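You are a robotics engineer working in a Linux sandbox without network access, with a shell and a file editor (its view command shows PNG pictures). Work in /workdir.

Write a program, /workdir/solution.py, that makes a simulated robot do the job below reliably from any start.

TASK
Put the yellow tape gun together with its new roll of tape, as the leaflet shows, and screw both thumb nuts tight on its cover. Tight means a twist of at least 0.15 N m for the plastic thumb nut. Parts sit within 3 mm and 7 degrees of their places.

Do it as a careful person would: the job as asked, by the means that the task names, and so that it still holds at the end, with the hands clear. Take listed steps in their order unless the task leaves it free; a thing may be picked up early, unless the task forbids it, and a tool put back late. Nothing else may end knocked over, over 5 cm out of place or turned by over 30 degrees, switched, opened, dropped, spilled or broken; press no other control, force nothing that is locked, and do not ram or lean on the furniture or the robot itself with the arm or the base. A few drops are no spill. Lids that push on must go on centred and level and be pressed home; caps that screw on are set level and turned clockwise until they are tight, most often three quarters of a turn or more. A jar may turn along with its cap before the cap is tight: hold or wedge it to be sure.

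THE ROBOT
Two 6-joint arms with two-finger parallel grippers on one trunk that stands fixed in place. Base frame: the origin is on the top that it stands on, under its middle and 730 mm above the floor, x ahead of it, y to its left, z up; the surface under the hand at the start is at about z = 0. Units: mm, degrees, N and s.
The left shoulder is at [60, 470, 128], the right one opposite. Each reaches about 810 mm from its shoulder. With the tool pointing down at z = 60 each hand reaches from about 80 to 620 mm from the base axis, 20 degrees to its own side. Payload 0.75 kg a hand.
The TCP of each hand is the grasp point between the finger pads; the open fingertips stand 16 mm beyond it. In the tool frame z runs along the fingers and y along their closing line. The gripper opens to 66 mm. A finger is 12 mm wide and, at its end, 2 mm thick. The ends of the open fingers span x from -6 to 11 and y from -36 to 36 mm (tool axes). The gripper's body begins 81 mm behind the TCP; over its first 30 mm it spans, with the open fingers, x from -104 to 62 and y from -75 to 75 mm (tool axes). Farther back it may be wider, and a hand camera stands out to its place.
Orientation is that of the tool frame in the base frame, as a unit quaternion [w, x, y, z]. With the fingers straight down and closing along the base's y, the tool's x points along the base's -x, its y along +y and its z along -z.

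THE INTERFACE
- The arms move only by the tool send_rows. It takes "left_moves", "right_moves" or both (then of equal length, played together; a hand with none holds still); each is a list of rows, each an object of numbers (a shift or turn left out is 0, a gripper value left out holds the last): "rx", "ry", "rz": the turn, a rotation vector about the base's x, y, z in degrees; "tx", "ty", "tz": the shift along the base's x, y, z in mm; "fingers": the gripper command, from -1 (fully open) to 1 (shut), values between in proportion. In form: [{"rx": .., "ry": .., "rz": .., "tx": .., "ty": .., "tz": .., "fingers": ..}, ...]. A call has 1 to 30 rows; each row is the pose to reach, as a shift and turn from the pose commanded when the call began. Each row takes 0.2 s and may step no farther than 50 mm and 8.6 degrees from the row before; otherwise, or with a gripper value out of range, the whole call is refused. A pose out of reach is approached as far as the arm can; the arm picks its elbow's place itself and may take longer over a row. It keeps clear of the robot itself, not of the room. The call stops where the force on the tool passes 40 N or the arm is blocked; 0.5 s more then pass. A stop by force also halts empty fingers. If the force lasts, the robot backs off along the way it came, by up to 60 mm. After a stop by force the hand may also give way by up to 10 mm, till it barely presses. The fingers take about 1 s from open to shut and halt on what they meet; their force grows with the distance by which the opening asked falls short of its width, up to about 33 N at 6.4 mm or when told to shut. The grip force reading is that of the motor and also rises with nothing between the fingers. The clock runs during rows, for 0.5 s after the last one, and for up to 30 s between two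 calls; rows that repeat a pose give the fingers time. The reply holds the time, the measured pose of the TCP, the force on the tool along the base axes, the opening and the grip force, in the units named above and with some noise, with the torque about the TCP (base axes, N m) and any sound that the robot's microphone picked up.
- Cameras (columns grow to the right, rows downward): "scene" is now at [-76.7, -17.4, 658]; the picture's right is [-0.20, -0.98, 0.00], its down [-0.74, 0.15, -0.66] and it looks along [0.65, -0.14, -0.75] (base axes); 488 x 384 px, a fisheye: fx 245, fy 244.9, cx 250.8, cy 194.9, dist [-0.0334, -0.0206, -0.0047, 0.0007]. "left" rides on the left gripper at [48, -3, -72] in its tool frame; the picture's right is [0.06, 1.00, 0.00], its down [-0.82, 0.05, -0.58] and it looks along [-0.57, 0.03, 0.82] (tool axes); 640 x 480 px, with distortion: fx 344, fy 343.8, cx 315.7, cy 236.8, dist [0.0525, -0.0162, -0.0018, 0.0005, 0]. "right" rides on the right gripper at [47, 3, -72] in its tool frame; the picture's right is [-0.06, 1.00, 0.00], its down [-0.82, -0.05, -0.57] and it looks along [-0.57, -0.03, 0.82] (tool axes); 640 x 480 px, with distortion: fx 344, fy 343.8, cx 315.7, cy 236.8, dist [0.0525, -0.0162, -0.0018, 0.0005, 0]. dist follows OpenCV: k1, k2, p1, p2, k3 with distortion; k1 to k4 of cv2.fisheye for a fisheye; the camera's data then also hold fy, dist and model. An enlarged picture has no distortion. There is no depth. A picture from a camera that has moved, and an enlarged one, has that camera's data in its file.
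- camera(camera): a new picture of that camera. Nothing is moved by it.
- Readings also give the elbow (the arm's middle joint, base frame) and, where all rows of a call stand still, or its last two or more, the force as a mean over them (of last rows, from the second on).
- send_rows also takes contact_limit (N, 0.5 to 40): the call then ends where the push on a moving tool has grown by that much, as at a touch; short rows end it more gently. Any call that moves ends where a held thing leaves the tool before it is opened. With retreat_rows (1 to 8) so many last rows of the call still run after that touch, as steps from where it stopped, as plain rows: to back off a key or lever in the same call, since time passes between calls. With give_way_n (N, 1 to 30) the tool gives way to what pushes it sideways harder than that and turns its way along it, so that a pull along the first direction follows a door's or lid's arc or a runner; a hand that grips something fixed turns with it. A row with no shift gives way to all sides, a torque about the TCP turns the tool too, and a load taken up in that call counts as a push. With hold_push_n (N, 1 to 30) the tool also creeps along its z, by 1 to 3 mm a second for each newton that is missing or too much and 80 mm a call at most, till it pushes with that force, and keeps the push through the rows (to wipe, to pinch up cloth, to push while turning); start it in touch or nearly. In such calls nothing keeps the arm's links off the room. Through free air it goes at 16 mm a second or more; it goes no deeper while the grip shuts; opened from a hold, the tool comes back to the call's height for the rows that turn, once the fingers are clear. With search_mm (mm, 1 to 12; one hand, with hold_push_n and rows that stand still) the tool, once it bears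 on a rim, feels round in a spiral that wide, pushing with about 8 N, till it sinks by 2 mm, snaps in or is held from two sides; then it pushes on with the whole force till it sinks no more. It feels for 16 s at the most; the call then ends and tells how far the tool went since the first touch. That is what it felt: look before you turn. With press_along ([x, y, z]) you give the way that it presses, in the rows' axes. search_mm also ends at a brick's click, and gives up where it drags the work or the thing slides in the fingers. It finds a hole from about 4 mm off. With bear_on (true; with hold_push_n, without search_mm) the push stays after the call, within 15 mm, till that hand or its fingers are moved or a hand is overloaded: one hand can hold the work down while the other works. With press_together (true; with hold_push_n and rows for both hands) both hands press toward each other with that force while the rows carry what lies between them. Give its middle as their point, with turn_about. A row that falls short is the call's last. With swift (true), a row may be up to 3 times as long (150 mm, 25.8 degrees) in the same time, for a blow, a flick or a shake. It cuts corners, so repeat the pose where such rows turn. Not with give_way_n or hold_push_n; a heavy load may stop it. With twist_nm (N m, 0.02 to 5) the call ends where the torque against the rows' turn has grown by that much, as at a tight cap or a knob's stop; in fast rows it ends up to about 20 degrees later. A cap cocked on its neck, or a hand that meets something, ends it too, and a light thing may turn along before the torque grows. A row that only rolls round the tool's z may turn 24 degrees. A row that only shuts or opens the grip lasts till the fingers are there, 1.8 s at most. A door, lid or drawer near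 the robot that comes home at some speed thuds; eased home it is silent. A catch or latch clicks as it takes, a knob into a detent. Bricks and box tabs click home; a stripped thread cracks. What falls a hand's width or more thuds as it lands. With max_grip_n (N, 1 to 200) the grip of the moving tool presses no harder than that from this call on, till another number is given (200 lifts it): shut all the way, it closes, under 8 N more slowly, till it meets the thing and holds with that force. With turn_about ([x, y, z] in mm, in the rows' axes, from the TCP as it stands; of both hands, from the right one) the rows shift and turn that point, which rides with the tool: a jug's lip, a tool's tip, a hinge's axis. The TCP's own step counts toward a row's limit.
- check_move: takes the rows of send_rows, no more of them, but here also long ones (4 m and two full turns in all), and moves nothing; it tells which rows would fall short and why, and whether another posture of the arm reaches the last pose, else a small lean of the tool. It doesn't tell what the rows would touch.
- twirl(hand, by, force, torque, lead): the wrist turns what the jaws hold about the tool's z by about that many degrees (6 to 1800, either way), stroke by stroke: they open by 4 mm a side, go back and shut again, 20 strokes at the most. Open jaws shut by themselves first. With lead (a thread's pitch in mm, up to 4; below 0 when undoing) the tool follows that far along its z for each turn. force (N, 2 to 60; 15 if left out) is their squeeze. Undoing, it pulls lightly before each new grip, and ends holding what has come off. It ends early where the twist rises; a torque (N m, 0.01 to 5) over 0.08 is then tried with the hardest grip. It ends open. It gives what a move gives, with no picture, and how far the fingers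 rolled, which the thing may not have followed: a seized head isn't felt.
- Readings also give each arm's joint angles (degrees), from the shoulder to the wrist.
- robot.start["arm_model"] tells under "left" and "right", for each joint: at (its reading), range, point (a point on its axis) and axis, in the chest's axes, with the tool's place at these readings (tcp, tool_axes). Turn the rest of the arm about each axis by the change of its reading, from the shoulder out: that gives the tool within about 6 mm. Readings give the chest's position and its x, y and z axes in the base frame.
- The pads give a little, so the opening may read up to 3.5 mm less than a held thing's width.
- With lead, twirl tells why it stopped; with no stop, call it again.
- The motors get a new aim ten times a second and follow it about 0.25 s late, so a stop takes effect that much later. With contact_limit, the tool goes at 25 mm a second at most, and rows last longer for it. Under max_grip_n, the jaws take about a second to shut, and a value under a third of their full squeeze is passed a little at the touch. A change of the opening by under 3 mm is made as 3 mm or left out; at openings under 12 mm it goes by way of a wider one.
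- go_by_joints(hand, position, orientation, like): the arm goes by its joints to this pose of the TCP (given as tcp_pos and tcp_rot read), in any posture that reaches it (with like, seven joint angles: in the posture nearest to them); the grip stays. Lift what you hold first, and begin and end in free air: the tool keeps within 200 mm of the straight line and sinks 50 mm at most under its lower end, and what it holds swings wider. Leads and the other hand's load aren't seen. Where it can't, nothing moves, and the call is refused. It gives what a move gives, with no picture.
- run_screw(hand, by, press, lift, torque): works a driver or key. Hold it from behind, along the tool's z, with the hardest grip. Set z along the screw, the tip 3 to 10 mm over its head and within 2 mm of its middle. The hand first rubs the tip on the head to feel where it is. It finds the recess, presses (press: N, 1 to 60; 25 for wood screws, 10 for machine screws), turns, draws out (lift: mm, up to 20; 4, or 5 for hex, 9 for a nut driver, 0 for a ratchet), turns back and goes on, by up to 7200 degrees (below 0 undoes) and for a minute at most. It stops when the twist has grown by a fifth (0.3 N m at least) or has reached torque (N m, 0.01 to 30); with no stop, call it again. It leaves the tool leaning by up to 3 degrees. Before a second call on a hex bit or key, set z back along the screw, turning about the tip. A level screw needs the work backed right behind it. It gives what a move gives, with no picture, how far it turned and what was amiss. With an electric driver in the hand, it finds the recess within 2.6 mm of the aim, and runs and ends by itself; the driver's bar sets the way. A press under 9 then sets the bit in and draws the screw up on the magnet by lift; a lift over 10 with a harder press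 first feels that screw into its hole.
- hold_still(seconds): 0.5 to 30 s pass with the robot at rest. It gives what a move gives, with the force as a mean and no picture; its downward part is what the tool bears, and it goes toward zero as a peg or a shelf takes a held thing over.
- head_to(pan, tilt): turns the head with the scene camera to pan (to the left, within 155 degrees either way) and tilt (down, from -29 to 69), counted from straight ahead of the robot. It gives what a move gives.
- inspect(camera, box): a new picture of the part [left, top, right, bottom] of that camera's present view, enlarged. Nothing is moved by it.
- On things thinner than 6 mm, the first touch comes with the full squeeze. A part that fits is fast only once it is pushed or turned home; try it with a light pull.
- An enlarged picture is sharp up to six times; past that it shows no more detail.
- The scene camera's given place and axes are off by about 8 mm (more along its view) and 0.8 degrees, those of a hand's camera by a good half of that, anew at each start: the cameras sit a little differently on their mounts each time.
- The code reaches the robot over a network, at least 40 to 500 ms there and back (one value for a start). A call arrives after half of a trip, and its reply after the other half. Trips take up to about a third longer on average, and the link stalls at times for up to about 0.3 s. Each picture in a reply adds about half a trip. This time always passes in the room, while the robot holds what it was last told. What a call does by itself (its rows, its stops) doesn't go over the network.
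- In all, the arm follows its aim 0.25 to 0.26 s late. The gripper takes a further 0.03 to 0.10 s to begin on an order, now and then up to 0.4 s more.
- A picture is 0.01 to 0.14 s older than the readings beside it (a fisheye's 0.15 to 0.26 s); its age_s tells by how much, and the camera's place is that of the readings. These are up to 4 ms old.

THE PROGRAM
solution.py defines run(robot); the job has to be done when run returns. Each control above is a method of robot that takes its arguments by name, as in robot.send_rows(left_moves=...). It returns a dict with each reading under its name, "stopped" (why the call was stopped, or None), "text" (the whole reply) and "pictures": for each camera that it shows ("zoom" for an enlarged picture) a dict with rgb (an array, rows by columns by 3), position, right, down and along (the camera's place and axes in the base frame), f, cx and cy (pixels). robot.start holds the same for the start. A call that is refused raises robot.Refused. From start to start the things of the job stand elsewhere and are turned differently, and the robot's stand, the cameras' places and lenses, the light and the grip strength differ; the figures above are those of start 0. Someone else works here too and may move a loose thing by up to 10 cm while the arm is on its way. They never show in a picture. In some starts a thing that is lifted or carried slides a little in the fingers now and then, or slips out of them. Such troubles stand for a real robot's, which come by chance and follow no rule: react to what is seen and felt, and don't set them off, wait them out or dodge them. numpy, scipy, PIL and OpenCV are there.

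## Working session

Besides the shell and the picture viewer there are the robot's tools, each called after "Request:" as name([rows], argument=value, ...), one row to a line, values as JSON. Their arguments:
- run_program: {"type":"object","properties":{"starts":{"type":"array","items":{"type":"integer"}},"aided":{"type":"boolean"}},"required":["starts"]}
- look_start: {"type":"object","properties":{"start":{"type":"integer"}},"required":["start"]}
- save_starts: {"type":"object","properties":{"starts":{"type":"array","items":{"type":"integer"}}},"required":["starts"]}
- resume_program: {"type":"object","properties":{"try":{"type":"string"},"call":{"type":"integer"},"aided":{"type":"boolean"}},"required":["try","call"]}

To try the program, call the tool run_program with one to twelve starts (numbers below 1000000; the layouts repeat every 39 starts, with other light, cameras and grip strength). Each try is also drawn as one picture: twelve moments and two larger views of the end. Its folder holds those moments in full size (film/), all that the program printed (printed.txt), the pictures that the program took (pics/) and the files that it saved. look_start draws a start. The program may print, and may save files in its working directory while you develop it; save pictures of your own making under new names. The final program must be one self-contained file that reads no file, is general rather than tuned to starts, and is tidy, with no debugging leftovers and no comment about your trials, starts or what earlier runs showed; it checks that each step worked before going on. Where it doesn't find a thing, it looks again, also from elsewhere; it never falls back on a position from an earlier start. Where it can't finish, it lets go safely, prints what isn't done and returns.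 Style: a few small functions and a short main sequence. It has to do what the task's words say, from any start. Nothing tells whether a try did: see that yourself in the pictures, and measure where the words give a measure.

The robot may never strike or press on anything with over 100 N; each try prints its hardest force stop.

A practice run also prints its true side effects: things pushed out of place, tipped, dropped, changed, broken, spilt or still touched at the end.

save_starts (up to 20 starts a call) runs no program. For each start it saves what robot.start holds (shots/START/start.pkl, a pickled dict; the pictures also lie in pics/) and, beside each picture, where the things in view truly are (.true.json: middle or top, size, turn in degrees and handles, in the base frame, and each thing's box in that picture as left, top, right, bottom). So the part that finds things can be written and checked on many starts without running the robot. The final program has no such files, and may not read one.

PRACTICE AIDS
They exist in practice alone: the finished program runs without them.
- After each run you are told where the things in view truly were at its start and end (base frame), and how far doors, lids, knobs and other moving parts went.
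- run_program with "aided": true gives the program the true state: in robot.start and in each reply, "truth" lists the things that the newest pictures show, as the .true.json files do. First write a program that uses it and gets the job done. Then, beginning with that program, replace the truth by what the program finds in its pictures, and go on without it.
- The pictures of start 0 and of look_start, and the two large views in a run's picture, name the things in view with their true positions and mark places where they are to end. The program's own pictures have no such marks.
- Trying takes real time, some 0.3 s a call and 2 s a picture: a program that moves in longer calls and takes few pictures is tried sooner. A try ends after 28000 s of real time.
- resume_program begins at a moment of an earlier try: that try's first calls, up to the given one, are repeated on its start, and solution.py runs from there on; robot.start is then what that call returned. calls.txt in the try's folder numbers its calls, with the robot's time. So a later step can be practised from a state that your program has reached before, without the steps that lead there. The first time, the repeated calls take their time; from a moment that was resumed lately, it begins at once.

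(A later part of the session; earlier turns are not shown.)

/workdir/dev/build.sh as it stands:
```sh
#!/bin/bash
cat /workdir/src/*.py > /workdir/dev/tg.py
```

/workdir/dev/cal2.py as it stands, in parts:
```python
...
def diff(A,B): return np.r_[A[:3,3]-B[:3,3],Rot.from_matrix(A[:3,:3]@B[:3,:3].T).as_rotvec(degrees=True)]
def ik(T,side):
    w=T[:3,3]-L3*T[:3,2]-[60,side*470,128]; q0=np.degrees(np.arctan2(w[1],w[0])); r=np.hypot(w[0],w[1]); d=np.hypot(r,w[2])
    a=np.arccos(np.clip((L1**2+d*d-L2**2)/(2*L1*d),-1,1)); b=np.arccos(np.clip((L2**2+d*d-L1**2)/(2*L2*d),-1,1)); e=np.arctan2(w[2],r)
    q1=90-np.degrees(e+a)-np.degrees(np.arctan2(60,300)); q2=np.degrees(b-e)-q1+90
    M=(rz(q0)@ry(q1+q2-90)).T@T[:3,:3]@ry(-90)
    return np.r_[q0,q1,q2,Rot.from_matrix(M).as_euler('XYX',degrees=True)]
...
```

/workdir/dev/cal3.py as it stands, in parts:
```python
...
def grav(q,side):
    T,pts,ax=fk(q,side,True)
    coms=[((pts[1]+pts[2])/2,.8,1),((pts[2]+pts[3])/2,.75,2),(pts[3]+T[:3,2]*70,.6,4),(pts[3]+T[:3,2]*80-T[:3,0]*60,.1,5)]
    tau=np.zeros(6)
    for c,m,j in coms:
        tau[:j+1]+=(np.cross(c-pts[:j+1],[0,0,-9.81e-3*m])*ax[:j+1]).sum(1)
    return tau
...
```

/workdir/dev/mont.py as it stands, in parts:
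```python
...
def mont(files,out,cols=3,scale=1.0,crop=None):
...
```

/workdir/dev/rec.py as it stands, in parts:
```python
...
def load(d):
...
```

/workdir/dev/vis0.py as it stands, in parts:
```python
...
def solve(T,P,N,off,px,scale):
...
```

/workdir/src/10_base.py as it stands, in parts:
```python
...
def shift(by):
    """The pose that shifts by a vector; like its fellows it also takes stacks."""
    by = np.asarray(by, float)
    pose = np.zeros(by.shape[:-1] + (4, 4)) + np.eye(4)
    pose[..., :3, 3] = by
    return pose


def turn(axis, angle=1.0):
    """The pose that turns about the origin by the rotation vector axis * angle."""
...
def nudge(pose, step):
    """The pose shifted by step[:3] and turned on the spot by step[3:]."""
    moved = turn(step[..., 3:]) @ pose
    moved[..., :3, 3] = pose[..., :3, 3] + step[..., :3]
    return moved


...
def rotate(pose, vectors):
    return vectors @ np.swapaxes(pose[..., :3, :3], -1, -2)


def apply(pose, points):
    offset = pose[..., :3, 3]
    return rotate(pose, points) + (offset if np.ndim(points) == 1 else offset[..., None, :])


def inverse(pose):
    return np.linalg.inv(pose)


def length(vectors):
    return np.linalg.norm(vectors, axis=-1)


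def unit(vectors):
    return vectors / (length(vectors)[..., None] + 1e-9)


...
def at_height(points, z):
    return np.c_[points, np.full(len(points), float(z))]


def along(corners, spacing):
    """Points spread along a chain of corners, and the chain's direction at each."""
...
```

```bash
cd /workdir; python3 - <<'E'
import pickle,json,glob,numpy as np
st=pickle.load(open('shots/9/start.pkl','rb'))
print([k for k in st]); print({k:(v if k!='rgb' else v.shape) for k,v in st['pictures']['scene'].items()}); print({k:(v if k!='rgb' else v.shape) for k,v in st['pictures']['left'].items()})
print(st['arm_model']['left'])
import sys; sys.path.insert(0,'dev')
from rec import load
L=load('runs/007_start9')
for e in L[:8]:
    if e[1] not in('start','note'): print(e[1],str(e[2])[:100],list(e[3])[:4],list(e[3]['pictures']))
for s in range(39):
    st=pickle.load(open(f'shots/{s}/start.pkl','rb'))
    if s%3==0: print(s,np.round(st['left_tcp_pos']),np.round(st['right_tcp_pos']),np.round(st['left_tcp_rot'],1),np.round(st['right_tcp_rot'],1))
T={}
for f in glob.glob('shots/*/pics/*.true.json'):
    for t in json.load(open(f))['things']:
        T.setdefault(t['name'],[]).append(t['centre']+t['size'])
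for k,v in T.items():
    v=np.array(v)
    if v[:,5].max()>30: print(k,len(v),v[:,0].min(),v[:,0].max(),abs(v[:,1]).min(),v[0,3:])
E
```

```text
['stopped', 'text', 'clock', 'left_tcp_pos', 'left_tcp_rot', 'left_force', 'left_torque', 'left_opening', 'left_grip_force', 'left_joint angles', 'left_elbow', 'right_tcp_pos', 'right_tcp_rot', 'right_force', 'right_torque', 'right_opening', 'right_grip_force', 'right_joint angles', 'right_elbow', 'chest position', 'chest axes', 'head pan, tilt', 'pictures', 'arm_model']
{'position': array([-9.600e+01, -4.000e-01,  6.356e+02]), 'right': array([-0.0042, -1.    ,  0.    ]), 'down': array([-0.9123,  0.0038, -0.4096]), 'along': array([ 0.4096, -0.0017, -0.9123]), 'f': 245.0, 'cx': 250.8, 'cy': 194.9, 'fy': 244.9, 'dist': array([-0.0334, -0.0206, -0.0047,  0.0007]), 'model': 'fisheye', 'age_s': 0.222, 'rgb': (384, 488, 3)}
{'position': array([348.7, 466.3, 275.9]), 'right': array([-0.0586,  0.9982,  0.0041]), 'down': array([0.8218, 0.046 , 0.5679]), 'along': array([ 0.5667,  0.0367, -0.8231]), 'f': 344.0, 'cx': 315.7, 'cy': 236.8, 'fy': 343.8, 'dist': array([ 0.0525, -0.0162, -0.0018,  0.0005,  0.    ]), 'model': 'radial', 'age_s': 0.025, 'rgb': (480, 640, 3)}
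{'at': [0.17, -4.02, 0.0, 99.23, -0.16, 85.37, 0.09], 'range': [[-175.0, 175.0], [-104.0, 70.0], [0.0, 0.0], [2.0, 178.0], [-175.0, 175.0], [-105.0, 126.0], [-175.0, 175.0]], 'point': [[60.0, 470.0, -48.0], [60.0, 470.0, 0.0], [60.0, 470.0, 0.0], [98.4, 469.9, 303.5], [297.5, 469.3, 285.3], [397.1, 469.0, 276.2], [396.1, 469.3, 171.5]], 'axis': [[0.0, 0.0, -1.0], [0.003, 1.0, 0.0], [0.0, 0.0, 0.0], [0.003, 1.0, 0.0], [-0.9959, 0.0029, 0.0908], [0.0032, 1.0, 0.0028], [0.0101, -0.0029, 0.9999]], 'slides': [False, False, False, False, False, False, False], 'tcp': [395.2, 469.6, 76.5], 'tool_axes': [[-1.0, 0.0009, 0.0093], [0.0009, 1.0, 0.0029], [-0.0093, 0.0029, -1.0]]}
head_to {'pan': -10, 'tilt': 60} ['stopped', 'text', 'clock', 'left_tcp_pos'] []
send_rows {'left_moves': [{'tx': -23.724999999999994, 'ty': 7.575000000000003, 'tz': 18.825000000000003, 'rx': ['stopped', 'text', 'clock', 'left_tcp_pos'] []
send_rows {'right_moves': [{'tx': -1.75, 'ty': -32.8, 'tz': -3.049999999999997, 'rx': 0.0, 'ry': 0.0, 'rz': 0. ['stopped', 'text', 'clock', 'left_tcp_pos'] []
camera {'camera': 'scene'} ['stopped', 'text', 'taken', 'pictures'] ['scene']
0 [290.  13. 225.] [ 288. -381.  299.] [-0.  0.  1.  0.] [-0.  0.  1. -0.]
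3 [352.  46. 224.] [ 280. -310.  318.] [-0.  0.  1.  0.] [-0. -0.  1. -0.]
6 [396. 471. 204.] [ 285. -307.  339.] [-0.  0.  1.  0.] [-0. -0.  1. -0.]
9 [395. 470. 205.] [ 314. -378.  324.] [-0.  0.  1.  0.] [-0. -0.  1. -0.]
12 [352.  40. 224.] [ 309. -281.  341.] [-0.  0.  1.  0.] [-0. -0.  1. -0.]
15 [290.  14. 225.] [ 302. -388.  353.] [-0.  0.  1.  0.] [-0.  0.  1. -0.]
18 [396. 470. 274.] [ 384. -454.  279.] [-0. -0.  1.  0.] [-0. -0.  1.  0.]
21 [351.  49. 224.] [ 272. -227.  318.] [-0.  0.  1.  0.] [-0.  0.  1. -0.]
24 [290.  11. 225.] [ 344. -459.  308.] [-0.  0.  1.  0.] [-0. -0.  1. -0.]
27 [397. 470. 261.] [ 373. -435.  265.] [-0.  0.  1.  0.] [-0. -0.  1. -0.]
30 [396. 471. 205.] [ 303. -338.  311.] [-0.  0.  1. -0.] [-0. -0.  1. -0.]
33 [396. 469. 222.] [ 414. -357.  227.] [-0. -0.  1.  0.] [-0.  0.  1. -0.]
36 [396. 470. 205.] [ 276. -315.  318.] [-0.  0.  1.  0.] [-0. -0.  1. -0.]
tape gun body 114 386.0 386.0 42.0 [280. 120.  38.]
tape gun leaflet 84 610.0 618.0 30.0 [420. 193. 265.]
box leaflet 63 518.0 519.0 730.0 [420. 193. 265.]
paint pot 6 60.0 60.0 690.0 [35. 35. 48.]
```

```bash
cd /workdir; cat > src/20_seeing.py <<'E'
# ---------------------------------------------------------------- seeing

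class Picture:
    """An undistorted picture and the pose of the camera that took it."""

    def __init__(self, shot, pose):
        self.rgb, self.pose = np.asarray(shot["rgb"], np.float32), pose
        self.focal, self.middle = shot["f"], np.array([shot["cx"], shot["cy"]])
        self.clear = np.pad(np.ones(np.subtract(self.rgb.shape[:2], 6), np.uint8), 3)

    @property
    def eye(self):
        return self.pose[:3, 3]

    def pixels(self, points):
        seen = (points - self.eye) @ self.pose[:3, :3]
        return seen[..., :2] / np.maximum(seen[..., 2:], 1) * self.focal + self.middle

    def rays(self, pixels):
        return unit((pixels - self.middle) / self.focal @ self.pose[:3, :2].T + self.pose[:3, 2])

    def sample(self, points, image=None):
        """The picture's colours, or the values of an image of its size, at points in space."""
        image = self.rgb if image is None else image
        pixels = self.pixels(points).astype(np.float32).reshape(-1, 2)
        rows = np.resize(pixels, (len(pixels) // 1024 + 1, 1024, 2))
        values = cv2.remap(image, rows, None, cv2.INTER_LINEAR, borderMode=cv2.BORDER_REPLICATE)
        return values.reshape((-1,) + image.shape[2:])[:len(pixels)].reshape(points.shape[:-1] + image.shape[2:])

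    def shows(self, points):
        return self.sample(points, self.clear) > 0

    def hide(self, corners):
        """Leave out what a convex thing covers."""
        hull = cv2.convexHull(self.pixels(corners).clip(-9999, 9999).astype(np.int32))
        cv2.fillConvexPoly(self.clear, hull, 0)
        cv2.polylines(self.clear, [hull], True, 0, 7)


class Camera:
    """A camera whose pose is known."""

    def __init__(self, robot, name):
        self.robot, self.name, self.lens = robot, name, robot.start["pictures"][name]

    def raw_pixels(self, points):
        seen = apply(inverse(self.camera_pose), points)
        flat = seen[:, :2] / np.maximum(seen[:, 2:], 1)
        if self.lens["model"] == "fisheye":
            angle = np.arctan(length(flat))
            flat = unit(flat) * (angle * np.polyval([*self.lens["dist"][::-1], 1], angle ** 2))[:, None]
        return flat * self.lens["f"] + [self.lens["cx"], self.lens["cy"]]

    def look(self, centre=None, radius=0):
        """An enlarged picture of a ball in space, or else of the whole view."""
        size = np.array(self.lens["rgb"].shape[1::-1], float)
        low, high = np.zeros(2), size
        if centre is not None:
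            pixels = self.raw_pixels(centre + radius * unit(np.array(list(product((-1, 0, 1), repeat=3)))))
            low = pixels.min(0).clip(0, size - 30)
            high = pixels.max(0).clip(low + 30, size)
        reply = self.robot.inspect(camera=self.name, box=[*low.tolist(), *high.tolist()])
        return Picture(reply["pictures"]["zoom"], self.camera_pose)


def given_pose(shot):
    """A camera's pose in the base frame, as the robot believes it."""
    pose = shift(shot["position"])
    pose[:3, :3] = Rotation.from_matrix(np.c_[shot["right"], shot["down"], shot["along"]]).as_matrix()
    return pose


def step_strength(profiles, _):
    """How much the colour changes at each place of the profiles."""
    return 5 * length(gaussian_filter1d(profiles, 2, axis=1, order=1)) / (length(profiles.mean(1))[:, None] + 40)


def line_strength(profiles, spacing):
    """How far a thin bright line stands out at each place of the profiles."""
    light = gaussian_filter1d(np.log(profiles.mean(2) + 12), max(1.2, 0.3 / spacing), axis=1)
    before, after = (np.roll(light, side * max(4, round(1.5 / spacing)), 1) for side in (1, -1))
    strength = light - (before + after) / 2
    return strength * (abs(before - after) < 1.2 * strength)


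def trace(shape, pose, picture, reach):
    """Seek a shape's edges near where they should be.

    Gives the shape's points that were found, the plane of sight in which each was found, and
    the number of points that were sought.
    """
    points, tangents = shape.edges(apply(inverse(pose), picture.eye))
    shown = picture.shows(apply(pose, points))
    if not shown.any():
        return np.zeros((0, 3)), np.zeros((0, 4)), 0
    points, places, tangents = points[shown], apply(pose, points[shown]), rotate(pose, tangents[shown])
    across = unit(np.cross(tangents, places - picture.eye))
    spacing = 0.5 * np.median((places - picture.eye) @ picture.pose[:3, 2]) / picture.focal
    count, margin = max(3, round(reach / spacing)), max(6, round(shape.margin / spacing))
    offsets = np.arange(-count - margin, count + margin + 1) * spacing
    strips = places[:, None] + offsets[:, None] * across[:, None]
    profiles = np.mean([picture.sample(strips + k * spacing * tangents[:, None]) for k in shape.smear], 0)
    strength = shape.strength(profiles, spacing)[:, margin - 1:1 - margin]
    before, here, after = strength[:, :-2], strength[:, 1:-1], strength[:, 2:]
    offsets = offsets[margin:-margin]
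    peaks = here * (here > before) * (here >= after)
    best = np.arange(len(points)), (peaks / (1 + 2 * (offsets / offsets[0]) ** 2)).argmax(1)
    bend = np.minimum(before[best] - 2 * here[best] + after[best], -1e-9)
    found = places + (offsets[best[1]] + spacing * (before[best] - after[best]) / (2 * bend))[:, None] * across
    normals = unit(np.cross(tangents, found - picture.eye))
    plain = peaks[best] > 0.035
    return points[plain], np.c_[normals, -normals @ picture.eye][plain], len(points)


@dataclass
class Match:
    pose: np.ndarray
    share: float          # of the edge points sought, those found in their place
    count: int            # their number
    firmness: np.ndarray  # inverse covariance of the pose


def fit(shape, pose, pictures, doubt, reaches):
    """Move a shape onto its edges in the pictures; doubt is how far off its pose may be at first."""
    prior, belief = pose, np.diag(np.asarray(doubt, float) ** -2)
    for reach in reaches:
        points, planes, sought = zip(*(trace(shape, pose, picture, reach) for picture in pictures))
        points, planes = np.concatenate(points), np.concatenate(planes)
        for scale in np.geomspace(reach, reach / 4, 6):
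            places = apply(pose, points)
            miss = dot(planes[:, :3], places) + planes[:, 3]
            slope = np.c_[planes[:, :3], np.radians(np.cross(places - pose[:3, 3], planes[:, :3]))]
            weighted = slope.T / (scale + miss ** 2 / scale) ** 2
            firmness = weighted @ slope + belief
            pose = nudge(pose, -np.linalg.solve(firmness, weighted @ miss + belief @ gap(prior, pose)))
    count = int((abs(miss) < scale).sum())
    return Match(pose, count / max(sum(sought), 12), count, firmness)


def tint(rgb):
    """Colours as red against green, blue against green, and lightness, all as logarithms."""
    red, green, blue = np.moveaxis(np.log(rgb + 8), -1, 0)
    return np.stack([red - green, blue - green, (red + green + blue) / 3], -1)


def ground(centre, radius, spacing):
    """A level square of points."""
    steps = np.arange(-(radius // spacing), radius // spacing + 1) * spacing
    return centre + steps[:, None, None] * X + steps[None, :, None] * Y


E
cat > src/30_board.py <<'E'
# ---------------------------------------------------------------- the board and the gun's body

BOARD_HALF, BOARD_TOP = np.array([155.0, 390.0]), 11.0
GRID_X = np.arange(-150, 151, 25) + [0.12, -0.07, 0.11, -0.11, 0.07, -0.17, 0.01, 0.15, -0.08, -0.32, 0.2, -0.02, 0.14]
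GRID_Y = np.arange(-375, 376, 25) + [
    0.12, 0.09, -0.27, 0.12, -0.07, 0.11, 0.05, 0.08, -0.28, 0.12, -0.01, 0.1, -0.03, 0.09, -0.22, 0.12,
    0.05, 0.09, -0.17, 0.07, -0.21, 0.04, 0.0, 0.37, -0.41, -0.09, 0.11, 0.21, -0.12, 0.19, -0.6]
RIM_TOP, WALL = 37.0, 3.26
RIM = np.array([
    [-10.78, 108.54], [-18.93, 65.37], [-16.78, -20.9], [-13.22, -34.11], [-8.13, -43.64], [-1.59, -51.63],
    [7.01, -58.63], [19.21, -64.68], [34.25, -66.87], [45.37, -65.78], [55.05, -62.81], [64.03, -57.99],
    [71.95, -51.49], [78.41, -43.6], [96.32, -17.37], [99.19, -11.49], [100.62, -6.29], [101.17, -0.34],
    [100.39, 6.27], [80.46, 69.12], [76.95, 75.71], [70.98, 82.49], [18.58, 122.09]])
BODY_MIDDLE = np.array([38.0, 20.0, 25.0])


class Outline:
    """Edges that look the same from anywhere, as chains of corners."""
    strength, margin, smear = staticmethod(step_strength), 0.0, (-2, 0, 2)

    def __init__(self, chains, spacing):
        self.points, self.tangents = map(np.concatenate, zip(*(along(chain, spacing) for chain in chains)))

    def edges(self, eye):
        return self.points, self.tangents


class Lines(Outline):
    """Thin bright lines."""
    strength, margin, smear = staticmethod(line_strength), 2.0, (-8, -4, 0, 4, 8)


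def inset(chain, by):
    """A level chain of corners moved to its left."""
    forward = unit(np.diff(chain, axis=0))
    return chain + by * np.cross(Z, unit(np.r_[forward, forward[-1:]] + np.r_[forward[:1], forward]))


GRID = Lines([at_height([[x, GRID_Y[0]], [x, GRID_Y[-1]]], BOARD_TOP) for x in GRID_X]
             + [at_height([[GRID_X[0], y], [GRID_X[-1], y]], BOARD_TOP) for y in GRID_Y], 12.5)
BODY = Outline([at_height(RIM, RIM_TOP), inset(at_height(RIM, RIM_TOP), WALL)], 3.0)


def spot_body(picture, radius, headings):
    """The board's rough pose, from the yellow patch that the body makes."""
    points = ground(BODY_MIDDLE, radius, 3.0)
    colour = tint(picture.sample(points))
    yellow = (-colour[..., 1] - 2 * abs(colour[..., 0] - 0.15)).clip(0, 0.7) * picture.shows(points)
    finds = []
    for angle in headings:
        outline = rotate(turn(Z, angle), at_height(RIM, 0) - BODY_MIDDLE)[:, 1::-1] / 3.0 + 42
        stamp = cv2.fillPoly(np.zeros((85, 85), np.float32), [outline.round().astype(np.int32)], 1.0)
        _, score, _, (column, row) = cv2.minMaxLoc(cv2.matchTemplate(yellow, stamp, cv2.TM_CCOEFF))
        finds.append((score, shift(points[row + 42, column + 42]) @ turn(Z, angle) @ shift(-BODY_MIDDLE)))
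    return max(finds, key=lambda find: find[0])[1]


def square_up(picture):
    """Turn a picture's pose till the straight lines in it run along the grid."""
    grey = cv2.equalizeHist(picture.rgb.mean(2).astype(np.uint8))
    ends = cv2.createLineSegmentDetector().detect(grey)[0].reshape(-1, 2, 2)
    ends = ends[length(ends[:, 0] - ends[:, 1]) > 15]
    normals = unit(np.cross(picture.rays(ends[:, 0]), picture.rays(ends[:, 1])))
    turns = np.array(list(product(np.arange(-10.0, 11), repeat=3)))
    miss = abs(turn(turns)[:, :2, :3] @ normals.T).min(1)
    score = np.exp(-(miss / 0.015) ** 2) @ length(ends[:, 0] - ends[:, 1]).clip(0, 50)
    picture.pose = nudge(picture.pose, np.r_[0, 0, 0, turns[score.argmax()]])


def anchor(pictures, reaches):
    """Correct the common pose of some pictures by the grid. The match is that of the camera."""
    match = fit(GRID, np.eye(4), pictures, [30, 30, 30, 3, 3, 3], reaches)
    for picture in pictures:
        picture.pose = inverse(match.pose) @ picture.pose
    lever = np.eye(6)
    lever[:3, 3:] = np.radians(np.cross(np.eye(3), pictures[0].eye))
    return Match(pictures[0].pose, match.share, match.count, lever.T @ match.firmness @ lever)


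def find_body(pictures, reaches=(3, 1.5, 1)):
    return fit(BODY, np.eye(4), pictures, [3, 3, 0.3, 0.05, 0.05, 1], reaches)


E
bash dev/build.sh
cat > dev/t2.py <<'E'
import sys,pickle,time; sys.path.insert(0,'/workdir/dev')
from tg import *
np.set_printoptions(precision=2,suppress=True,linewidth=170)
views,_,_=pickle.load(open('dev/views.pkl','rb'))
rng=np.random.default_rng(0)
for s,by in ((0,-80),(3,-30),(9,-130),(5,-30)):
    n=0
    for v in views[s]:
        if v['n']<100: continue
        sh=dict(v,rgb=cv2.imread(v['file'])[...,::-1]); p=Picture(sh,v['T'])
        if p.shows(at_height(RIM,37)).mean()<.9: continue
        n+=1
        if n%4: continue
        p.pose=shift(-np.array([345,by,0])+rng.normal(0,10,3)*[1,1,.3])@given_pose(v); e0=gap(v['T'],p.pose); t=time.time()
        square_up(p); p.pose=inverse(spot_body(p,200,[0]))@p.pose; e1=gap(v['T'],p.pose); t1=time.time()
        m=anchor([p],(10,4,1.5)); b=find_body([p])
        print(s,v['h'],e0.round(0),e1.round(1),gap(v['T'],p.pose),round(m.share,2),m.count,gap(np.eye(4),b.pose)[[0,1,2,5]],round(b.share,2),round(t1-t,2),round(time.time()-t1,2))
E
python3 dev/t2.py
```

```text
0 right [ 0. -5.  1. -2. -2.  1.] [-11.9   1.1   1.    0.4  -0.2   0.2] [-0.06  0.02 -0.03  0.   -0.02  0.  ] 0.35 253 [-0.02 -0.12  0.06  0.08] 0.44 0.13 0.04
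0 right [-2. -8. -1. -1. -2.  1.] [ 1.2  1.1 -0.9 -0.1 -0.4 -0.1] [-0.01 -0.01 -0.02  0.   -0.    0.01] 0.29 196 [ 0.04 -0.02 -0.02  0.05] 0.38 0.06 0.04
0 right [ 7.  8. -4. -1. -2.  1.] [ 0.7 -1.2 -4.  -0.3 -0.4  0.1] [-0.06  0.02 -0.04 -0.01 -0.01 -0.  ] 0.34 207 [-0.01 -0.02 -0.03 -0.01] 0.74 0.06 0.03
0 right [-20.  -8.  -3.  -1.  -3.   1.] [-13.8   6.7  -2.5   0.2   0.3   0.1] [-24.93   0.05  -0.01  -0.02   0.02   0.  ] 0.3 207 [-0.08  0.35  0.12  0.13] 0.15 0.06 0.04
0 left [-18.   7.  -0.   4.  -1.  -4.] [ 2.6  1.4 -0.3  0.2  0.  -0.2] [-0.09 -0.01 -0.03  0.   -0.02  0.  ] 0.58 410 [ 0.07 -0.04 -0.07  0.05] 0.78 0.12 0.03
0 left [ 5.  3.  5.  4. -1. -5.] [-10.   27.3   5.4  -0.1   0.    0.1] [ 0.05 25.11  0.06 -0.01  0.02  0.  ] 0.4 402 [ 0.68 -0.06  0.17  0.13] 0.22 0.1 0.04
0 left [18. 16.  7.  4. -1. -5.] [-27.1  13.3   7.2  -0.1  -0.8   0.3] [-24.99  -0.04   0.02   0.01  -0.01  -0.  ] 0.26 286 [ 0.51  0.53 -0.07  0.66] 0.09 0.05 0.04
0 left [28. -3.  9.  4. -0. -5.] [-11.4  36.1   8.8  -0.2  -0.2   0. ] [ 3.01 27.74 -2.01 -0.98  0.82 -0.26] 0.16 183 [ 0.12 -0.74  0.15 -0.24] 0.08 0.07 0.05
0 left [23. 11.  5.  4. -0. -5.] [-34.2  25.5   4.6  -1.3   0.5  -0.5] [-22.24  32.18  -0.66  -1.84   0.55  -1.31] 0.07 89 [ 0.17 -2.47  0.11 -0.59] 0.12 0.05 0.05
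0 left [ 8.  2.  8.  4. -1. -5.] [ 7.6 74.3  8.1 -0.4 -0.1 -0.2] [-5.33 71.19 26.34  1.62 -0.6   1.54] 0.07 92 [-0.69  0.05  0.   -0.3 ] 0.08 0.05 0.04
3 right [-15.  -4.  -2.  -0.  -1.   2.] [-8.5 -1.2 -2.3  0.9 -0.2  0.3] [-0.02  0.01 -0.01  0.   -0.01  0.  ] 0.46 315 [ 0.11 -0.15 -0.02  0.11] 0.33 0.06 0.03
3 right [ 0.  1. -2.  0. -1.  2.] [ 3.5 -2.1 -1.8  0.2 -0.2  0.2] [-0.04  0.01 -0.02  0.   -0.01  0.  ] 0.34 226 [ 0.06 -0.76  0.06  0.34] 0.32 0.11 0.04
3 right [-8. -3.  1. -0. -1.  2.] [ -4.5 -66.3   1.    0.6   0.6   0.4] [  0.34 -50.12   0.11   0.01   0.11   0.01] 0.31 211 [ 0.02 -0.7  -0.02  0.59] 0.12 0.05 0.03
3 right [ 11. -15.   1.   0.  -1.   2.] [-30.6 -21.5   1.    1.   -0.2   0.4] [-22.51 -31.72   6.82   1.31   1.32   1.87] 0.11 111 [-0.53  0.16 -0.04  0.03] 0.13 0.08 0.04
3 right [ 8.  6. -2.  0. -1.  2.] [29.2 -3.3 -1.7  1.1 -0.2  0.3] [25.   -0.01 -0.01  0.   -0.   -0.  ] 0.41 272 [-0.37 -0.58 -0.03 -0.14] 0.17 0.06 0.03
3 left [-8.  8.  1. -1. -1. -1.] [ 0.7 -4.2  1.   0.1  0.5  0.3] [-0.19  0.56 -0.11 -0.17 -0.09 -0.02] 0.24 112 [ 0.07 -0.03  0.2  -0.02] 0.63 0.05 0.03
3 left [13.  6. -4. -1. -1. -1.] [-1.9 -9.  -3.7  0.  -0.5  0.3] [-0.01 -0.05  0.    0.01 -0.   -0.  ] 0.34 191 [-0.   -0.06  0.05 -0.01] 0.64 0.06 0.03
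3 left [-18.  -6.  -2.  -1.  -1.  -1.] [-0.5 11.9 -2.4  0.2 -0.5  0.1] [-0.05 24.86  0.    0.01 -0.01  0.  ] 0.54 397 [ 0.76 -1.33 -0.04  0.16] 0.25 0.07 0.04
3 left [-17.  -3.  -3.  -1.  -1.  -1.] [  7.  -12.   -3.3   0.8  -0.4   0.2] [ 0.   -0.01  0.01  0.   -0.    0.  ] 0.42 340 [ 0.05 -0.18  0.12  0.08] 0.38 0.06 0.04
3 left [  2. -19.  -5.  -1.  -1.  -1.] [-24.7 -10.5  -4.8  -0.   -0.2  -0.3] [-25.11  -0.01  -0.17  -0.02  -0.06   0.01] 0.23 235 [-0.12  0.36  0.12 -0.95] 0.15 0.06 0.04
9 right [ -2. -16.   5.   1.   1.  -6.] [ 0.9 -6.7  4.8 -0.2 -0.   0.3] [ 0.02  0.04  0.   -0.01  0.01 -0.  ] 0.22 101 [ 0.02 -0.04  0.02  0.02] 0.72 0.06 0.03
9 right [-3. -1. -2.  1.  1. -6.] [-0.3 11.4 -1.6 -0.1 -0.3  0.2] [-0.03  0.01 -0.01 -0.   -0.01 -0.  ] 0.4 274 [-0.03 -0.01  0.03  0.  ] 0.76 0.1 0.03
9 right [18. 10.  1. -0.  1. -6.] [ 6.1 33.9  0.9  0.6  0.3  0.4] [-0.19 35.41 -0.23  0.03 -0.07  0.02] 0.09 101 [ 1.05 -1.8  -0.    0.14] 0.16 0.05 0.04
9 left [-28.  -3.   3.  -1.  -0.   1.] [-1.4  9.1  3.3  0.  -0.  -0. ] [ 0.01 -0.03 -0.05  0.   -0.01  0.01] 0.2 141 [ 0.03 -0.02 -0.01  0.01] 0.77 0.08 0.03
9 left [ 4. -6.  8. -1. -0.  1.] [-19.9  33.    8.3  -0.1  -0.2   0.1] [-29.74  29.31  -2.48  -1.54  -1.44   0.52] 0.11 98 [ 1.38 -0.1  -0.26 -0.36] 0.12 0.06 0.04
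9 left [-20.  -9.   5.  -1.  -0.   1.] [-32.3   6.4   4.8  -0.1  -0.    0.2] [-25.01   0.01  -0.11  -0.02  -0.02   0.02] 0.23 263 [-0.26 -0.43  0.    0.33] 0.07 0.06 0.04
5 right [-5. 18.  6.  1. -1. -3.] [-22.9   2.9   5.8  -0.   -0.6   0. ] [-25.17  -0.03   0.01   0.01  -0.04   0.01] 0.33 268 [ 0.17 -0.08  0.03 -0.13] 0.12 0.06 0.04
5 right [-12.  -5.   2.   1.  -0.  -3.] [-18.   -5.1   2.   -0.1  -0.5   0.1] [-27.96  -1.8   -0.93   0.52  -0.93   0.06] 0.22 167 [0.95 0.32 0.19 0.71] 0.1 0.06 0.03
5 right [-19.   8.   7.   1.  -0.  -3.] [ 1.6  5.1  7.3 -0.4 -0.5  0. ] [-10.11   0.42  -3.47  -0.62  -3.62   1.77] 0.07 49 [ 0.63  0.62 -0.1   0.82] 0.13 0.05 0.03
5 right [  8. -10.  10.   1.  -0.  -3.] [-43.  -25.3   9.5   0.1  -0.1  -0. ] [-22.98 -30.68  -0.92   1.19   0.24   1.08] 0.11 106 [ 0.54  0.18 -0.04  1.04] 0.17 0.06 0.04
5 right [-8. 14.  4.  1. -0. -3.] [ 0.7  1.8  3.6 -0.  -0.5  0.1] [-0.56 -0.58 -0.23  0.2  -0.21 -0.  ] 0.21 106 [-0.16 -0.04  0.47 -0.1 ] 0.61 0.05 0.03
5 left [ 0.  2.  2.  2. -1. -1.] [-8.6 14.   2.1  0.4 -0.8  0.2] [-0.05 24.99 -0.03 -0.   -0.02  0.  ] 0.42 398 [ 0.46 -0.45  0.12 -0.21] 0.2 0.09 0.04
5 left [ 9. -8. -4.  2. -1. -1.] [-3.3  0.9 -4.1  0.4 -0.6  0.3] [-0.01 -0.02 -0.    0.   -0.    0.  ] 0.32 312 [ 0.03 -0.07 -0.05  0.03] 0.52 0.07 0.04
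5 left [-7.  3.  2.  2. -1. -1.] [-0.7 17.7  2.4  0.2  0.1  0. ] [-0.06 24.86 -0.07 -0.   -0.02  0.  ] 0.54 437 [0.72 0.08 0.1  0.13] 0.25 0.07 0.04
5 left [ 7. -8.  1.  2. -1. -1.] [-25.9  15.9   0.9  -0.6  -0.1  -0.2] [-24.77   6.65   0.24  -0.22   0.06  -0.14] 0.14 150 [ 1.   -0.9   0.2   1.18] 0.13 0.06 0.04
5 left [-4. -9.  2.  2. -1. -1.] [31.9 63.4  2.   0.2  0.3 -0.1] [24.83 74.95  0.16  0.02 -0.02  0.01] 0.34 348 [ 0.33 -2.21  0.09 -1.3 ] 0.15 0.05 0.04
```

```bash
cd /workdir; cat > dev/t3.py <<'E'
import sys,pickle,time; sys.path.insert(0,'/workdir/dev')
from tg import *; from mont import mont
views,_,_=pickle.load(open('dev/views.pkl','rb'))
ims=[]
for s in (0,3,9,5):
    n=0
    for v in views[s]:
        if v['n']<100: continue
        sh=dict(v,rgb=cv2.imread(v['file'])[...,::-1]); p=Picture(sh,v['T'])
        if p.shows(at_height(RIM,37)).mean()<.9: continue
        n+=1
        if n not in (12,28): continue
        ims.append(sh['rgb'])
        print(s,tint(p.sample(np.array([[30,10,14.],[60,30,14],[10,60,14],[-40,10,11]]))).round(2).tolist())
mont(ims,'dev/v.png',4,.6)
E
python3 dev/t3.py
```

```text
0 [[0.20000000298023224, -0.699999988079071, 5.139999866485596], [0.17000000178813934, -0.5, 5.21999979019165], [0.25999999046325684, -3.059999942779541, 4.230000019073486], [0.03999999910593033, -0.019999999552965164, 4.409999847412109]]
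0 [[0.03999999910593033, -0.20999999344348907, 3.7899999618530273], [0.11999999731779099, -0.9800000190734863, 5.03000020980835], [0.019999999552965164, -0.14000000059604645, 3.7100000381469727], [-0.07000000029802322, 0.03999999910593033, 4.659999847412109]]
3 [[0.029999999329447746, -0.1599999964237213, 3.6600000858306885], [0.07999999821186066, -0.1599999964237213, 3.609999895095825], [0.019999999552965164, -0.1599999964237213, 3.5], [0.019999999552965164, -0.11999999731779099, 3.430000066757202]]
3 [[0.1599999964237213, -0.3400000035762787, 4.050000190734863], [0.10999999940395355, -0.6299999952316284, 5.289999961853027], [0.1899999976158142, -0.9800000190734863, 5.119999885559082], [0.0, -0.019999999552965164, 4.679999828338623]]
9 [[0.18000000715255737, -0.6600000262260437, 5.150000095367432], [0.18000000715255737, -0.23000000417232513, 2.9800000190734863], [0.15000000596046448, -0.28999999165534973, 3.5199999809265137], [0.029999999329447746, -0.019999999552965164, 4.46999979019165]]
5 [[0.11999999731779099, -0.07999999821186066, 3.7899999618530273], [0.10000000149011612, -0.1599999964237213, 3.880000114440918], [0.20999999344348907, -0.8299999833106995, 4.929999828338623], [0.029999999329447746, -0.009999999776482582, 4.059999942779541]]
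5 [[0.2199999988079071, -1.4199999570846558, 4.71999979019165], [0.15000000596046448, -0.3799999952316284, 3.759999990463257], [0.2199999988079071, -1.2899999618530273, 4.739999771118164], [0.009999999776482582, -0.019999999552965164, 4.260000228881836]]
```

View /workdir/dev/v.png

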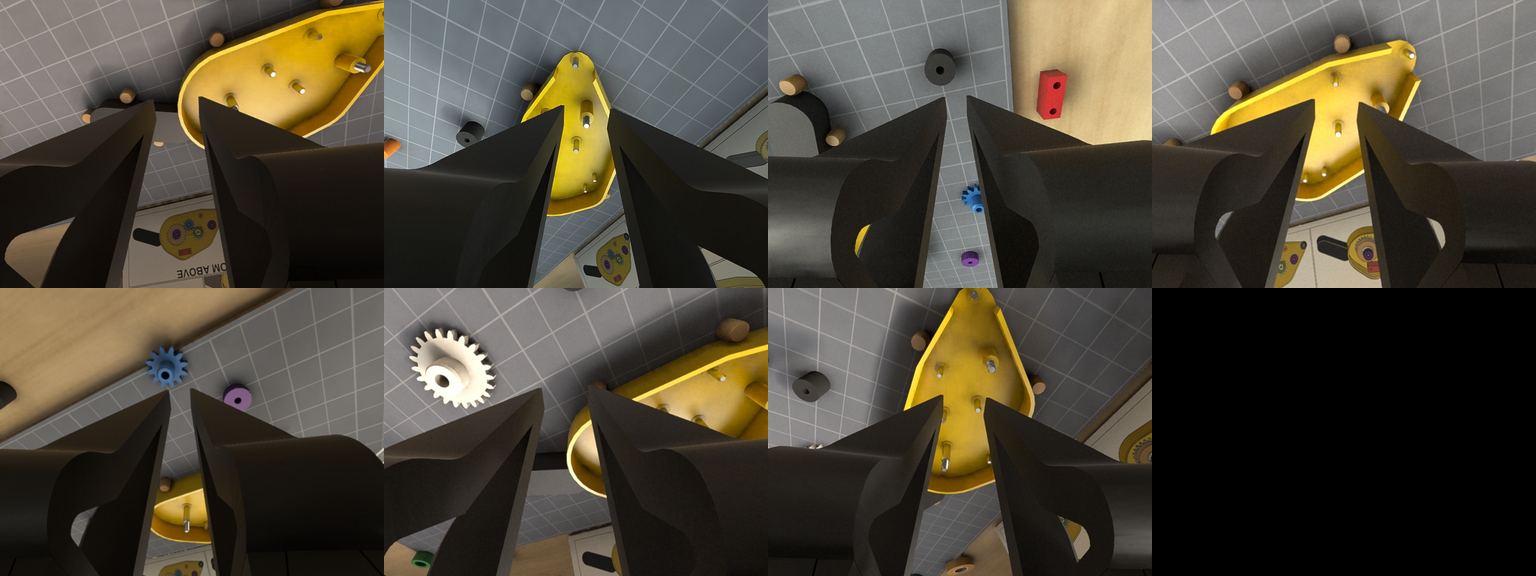

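```bash
cd /workdir; cat > dev/t3.py <<'E'
import sys,pickle,time; sys.path.insert(0,'/workdir/dev')
from tg import *; from mont import mont
from cal3 import grav
import cal2
views,_,_=pickle.load(open('dev/views.pkl','rb'))
ims=[]
FINGER = np.array([[[-1.5,0,16],[8.6,0,16],[8.6,1.6,16],[-30,8,-64],[26,4.6,-30],[17.6,22.5,-30],[0,40,-70]],
  [[12,7,-22],[21,14,-25],[21,90,-25],[-30,8,-64],[45,9,-62],[45,90,-62],[-30,90,-64]]])
for s in (0,9):
    seen=set()
    for v in views[s]:
        key=(v['h'],round(v['opening']/25))
        if key in seen: continue
        seen.add(key)
        sh=dict(v,rgb=cv2.imread(v['file'])[...,::-1]); p=Picture(sh,v['T'])
        tool=v['T']@inverse(v['Mfit'])
        for side in (1,-1):
            for hull in FINGER: p.hide(apply(tool,(hull+Y*v['opening']/2)*[1,side,1]))
        im=(255*(sh['rgb']/255)**.6).astype('u1'); im[p.clear==0,0]=160
        ims.append(im)
mont(ims[:12],'dev/v.png',4,.55)
Q=np.array([cal2.ik(cal2.pose(cal2.DOWN,[60+r,-470,z]),-1) for r in range(200,590,20) for z in (20,60,120)])
G=np.array([grav(q,-1) for q in Q]); R=np.repeat(np.arange(200,590,20),3)
print(np.c_[R,Q[:,1:3],G[:,1:3]][1::6].round(2))
E
python3 dev/t3.py
```

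```text
[[200.   -20.1  144.77   1.81   2.66]
 [240.   -12.1  137.6    2.56   2.63]
 [280.    -4.85 129.9    3.27   2.65]
 [320.     1.95 121.67   3.97   2.69]
 [360.     8.52 112.83   4.64   2.76]
 [400.    15.07 103.26   5.31   2.84]
 [440.    21.79  92.74   5.97   2.94]
 [480.    28.96  80.86   6.62   3.04]
 [520.    37.06  66.74   7.28   3.13]
 [560.    47.34  47.92   7.95   3.21]]
```

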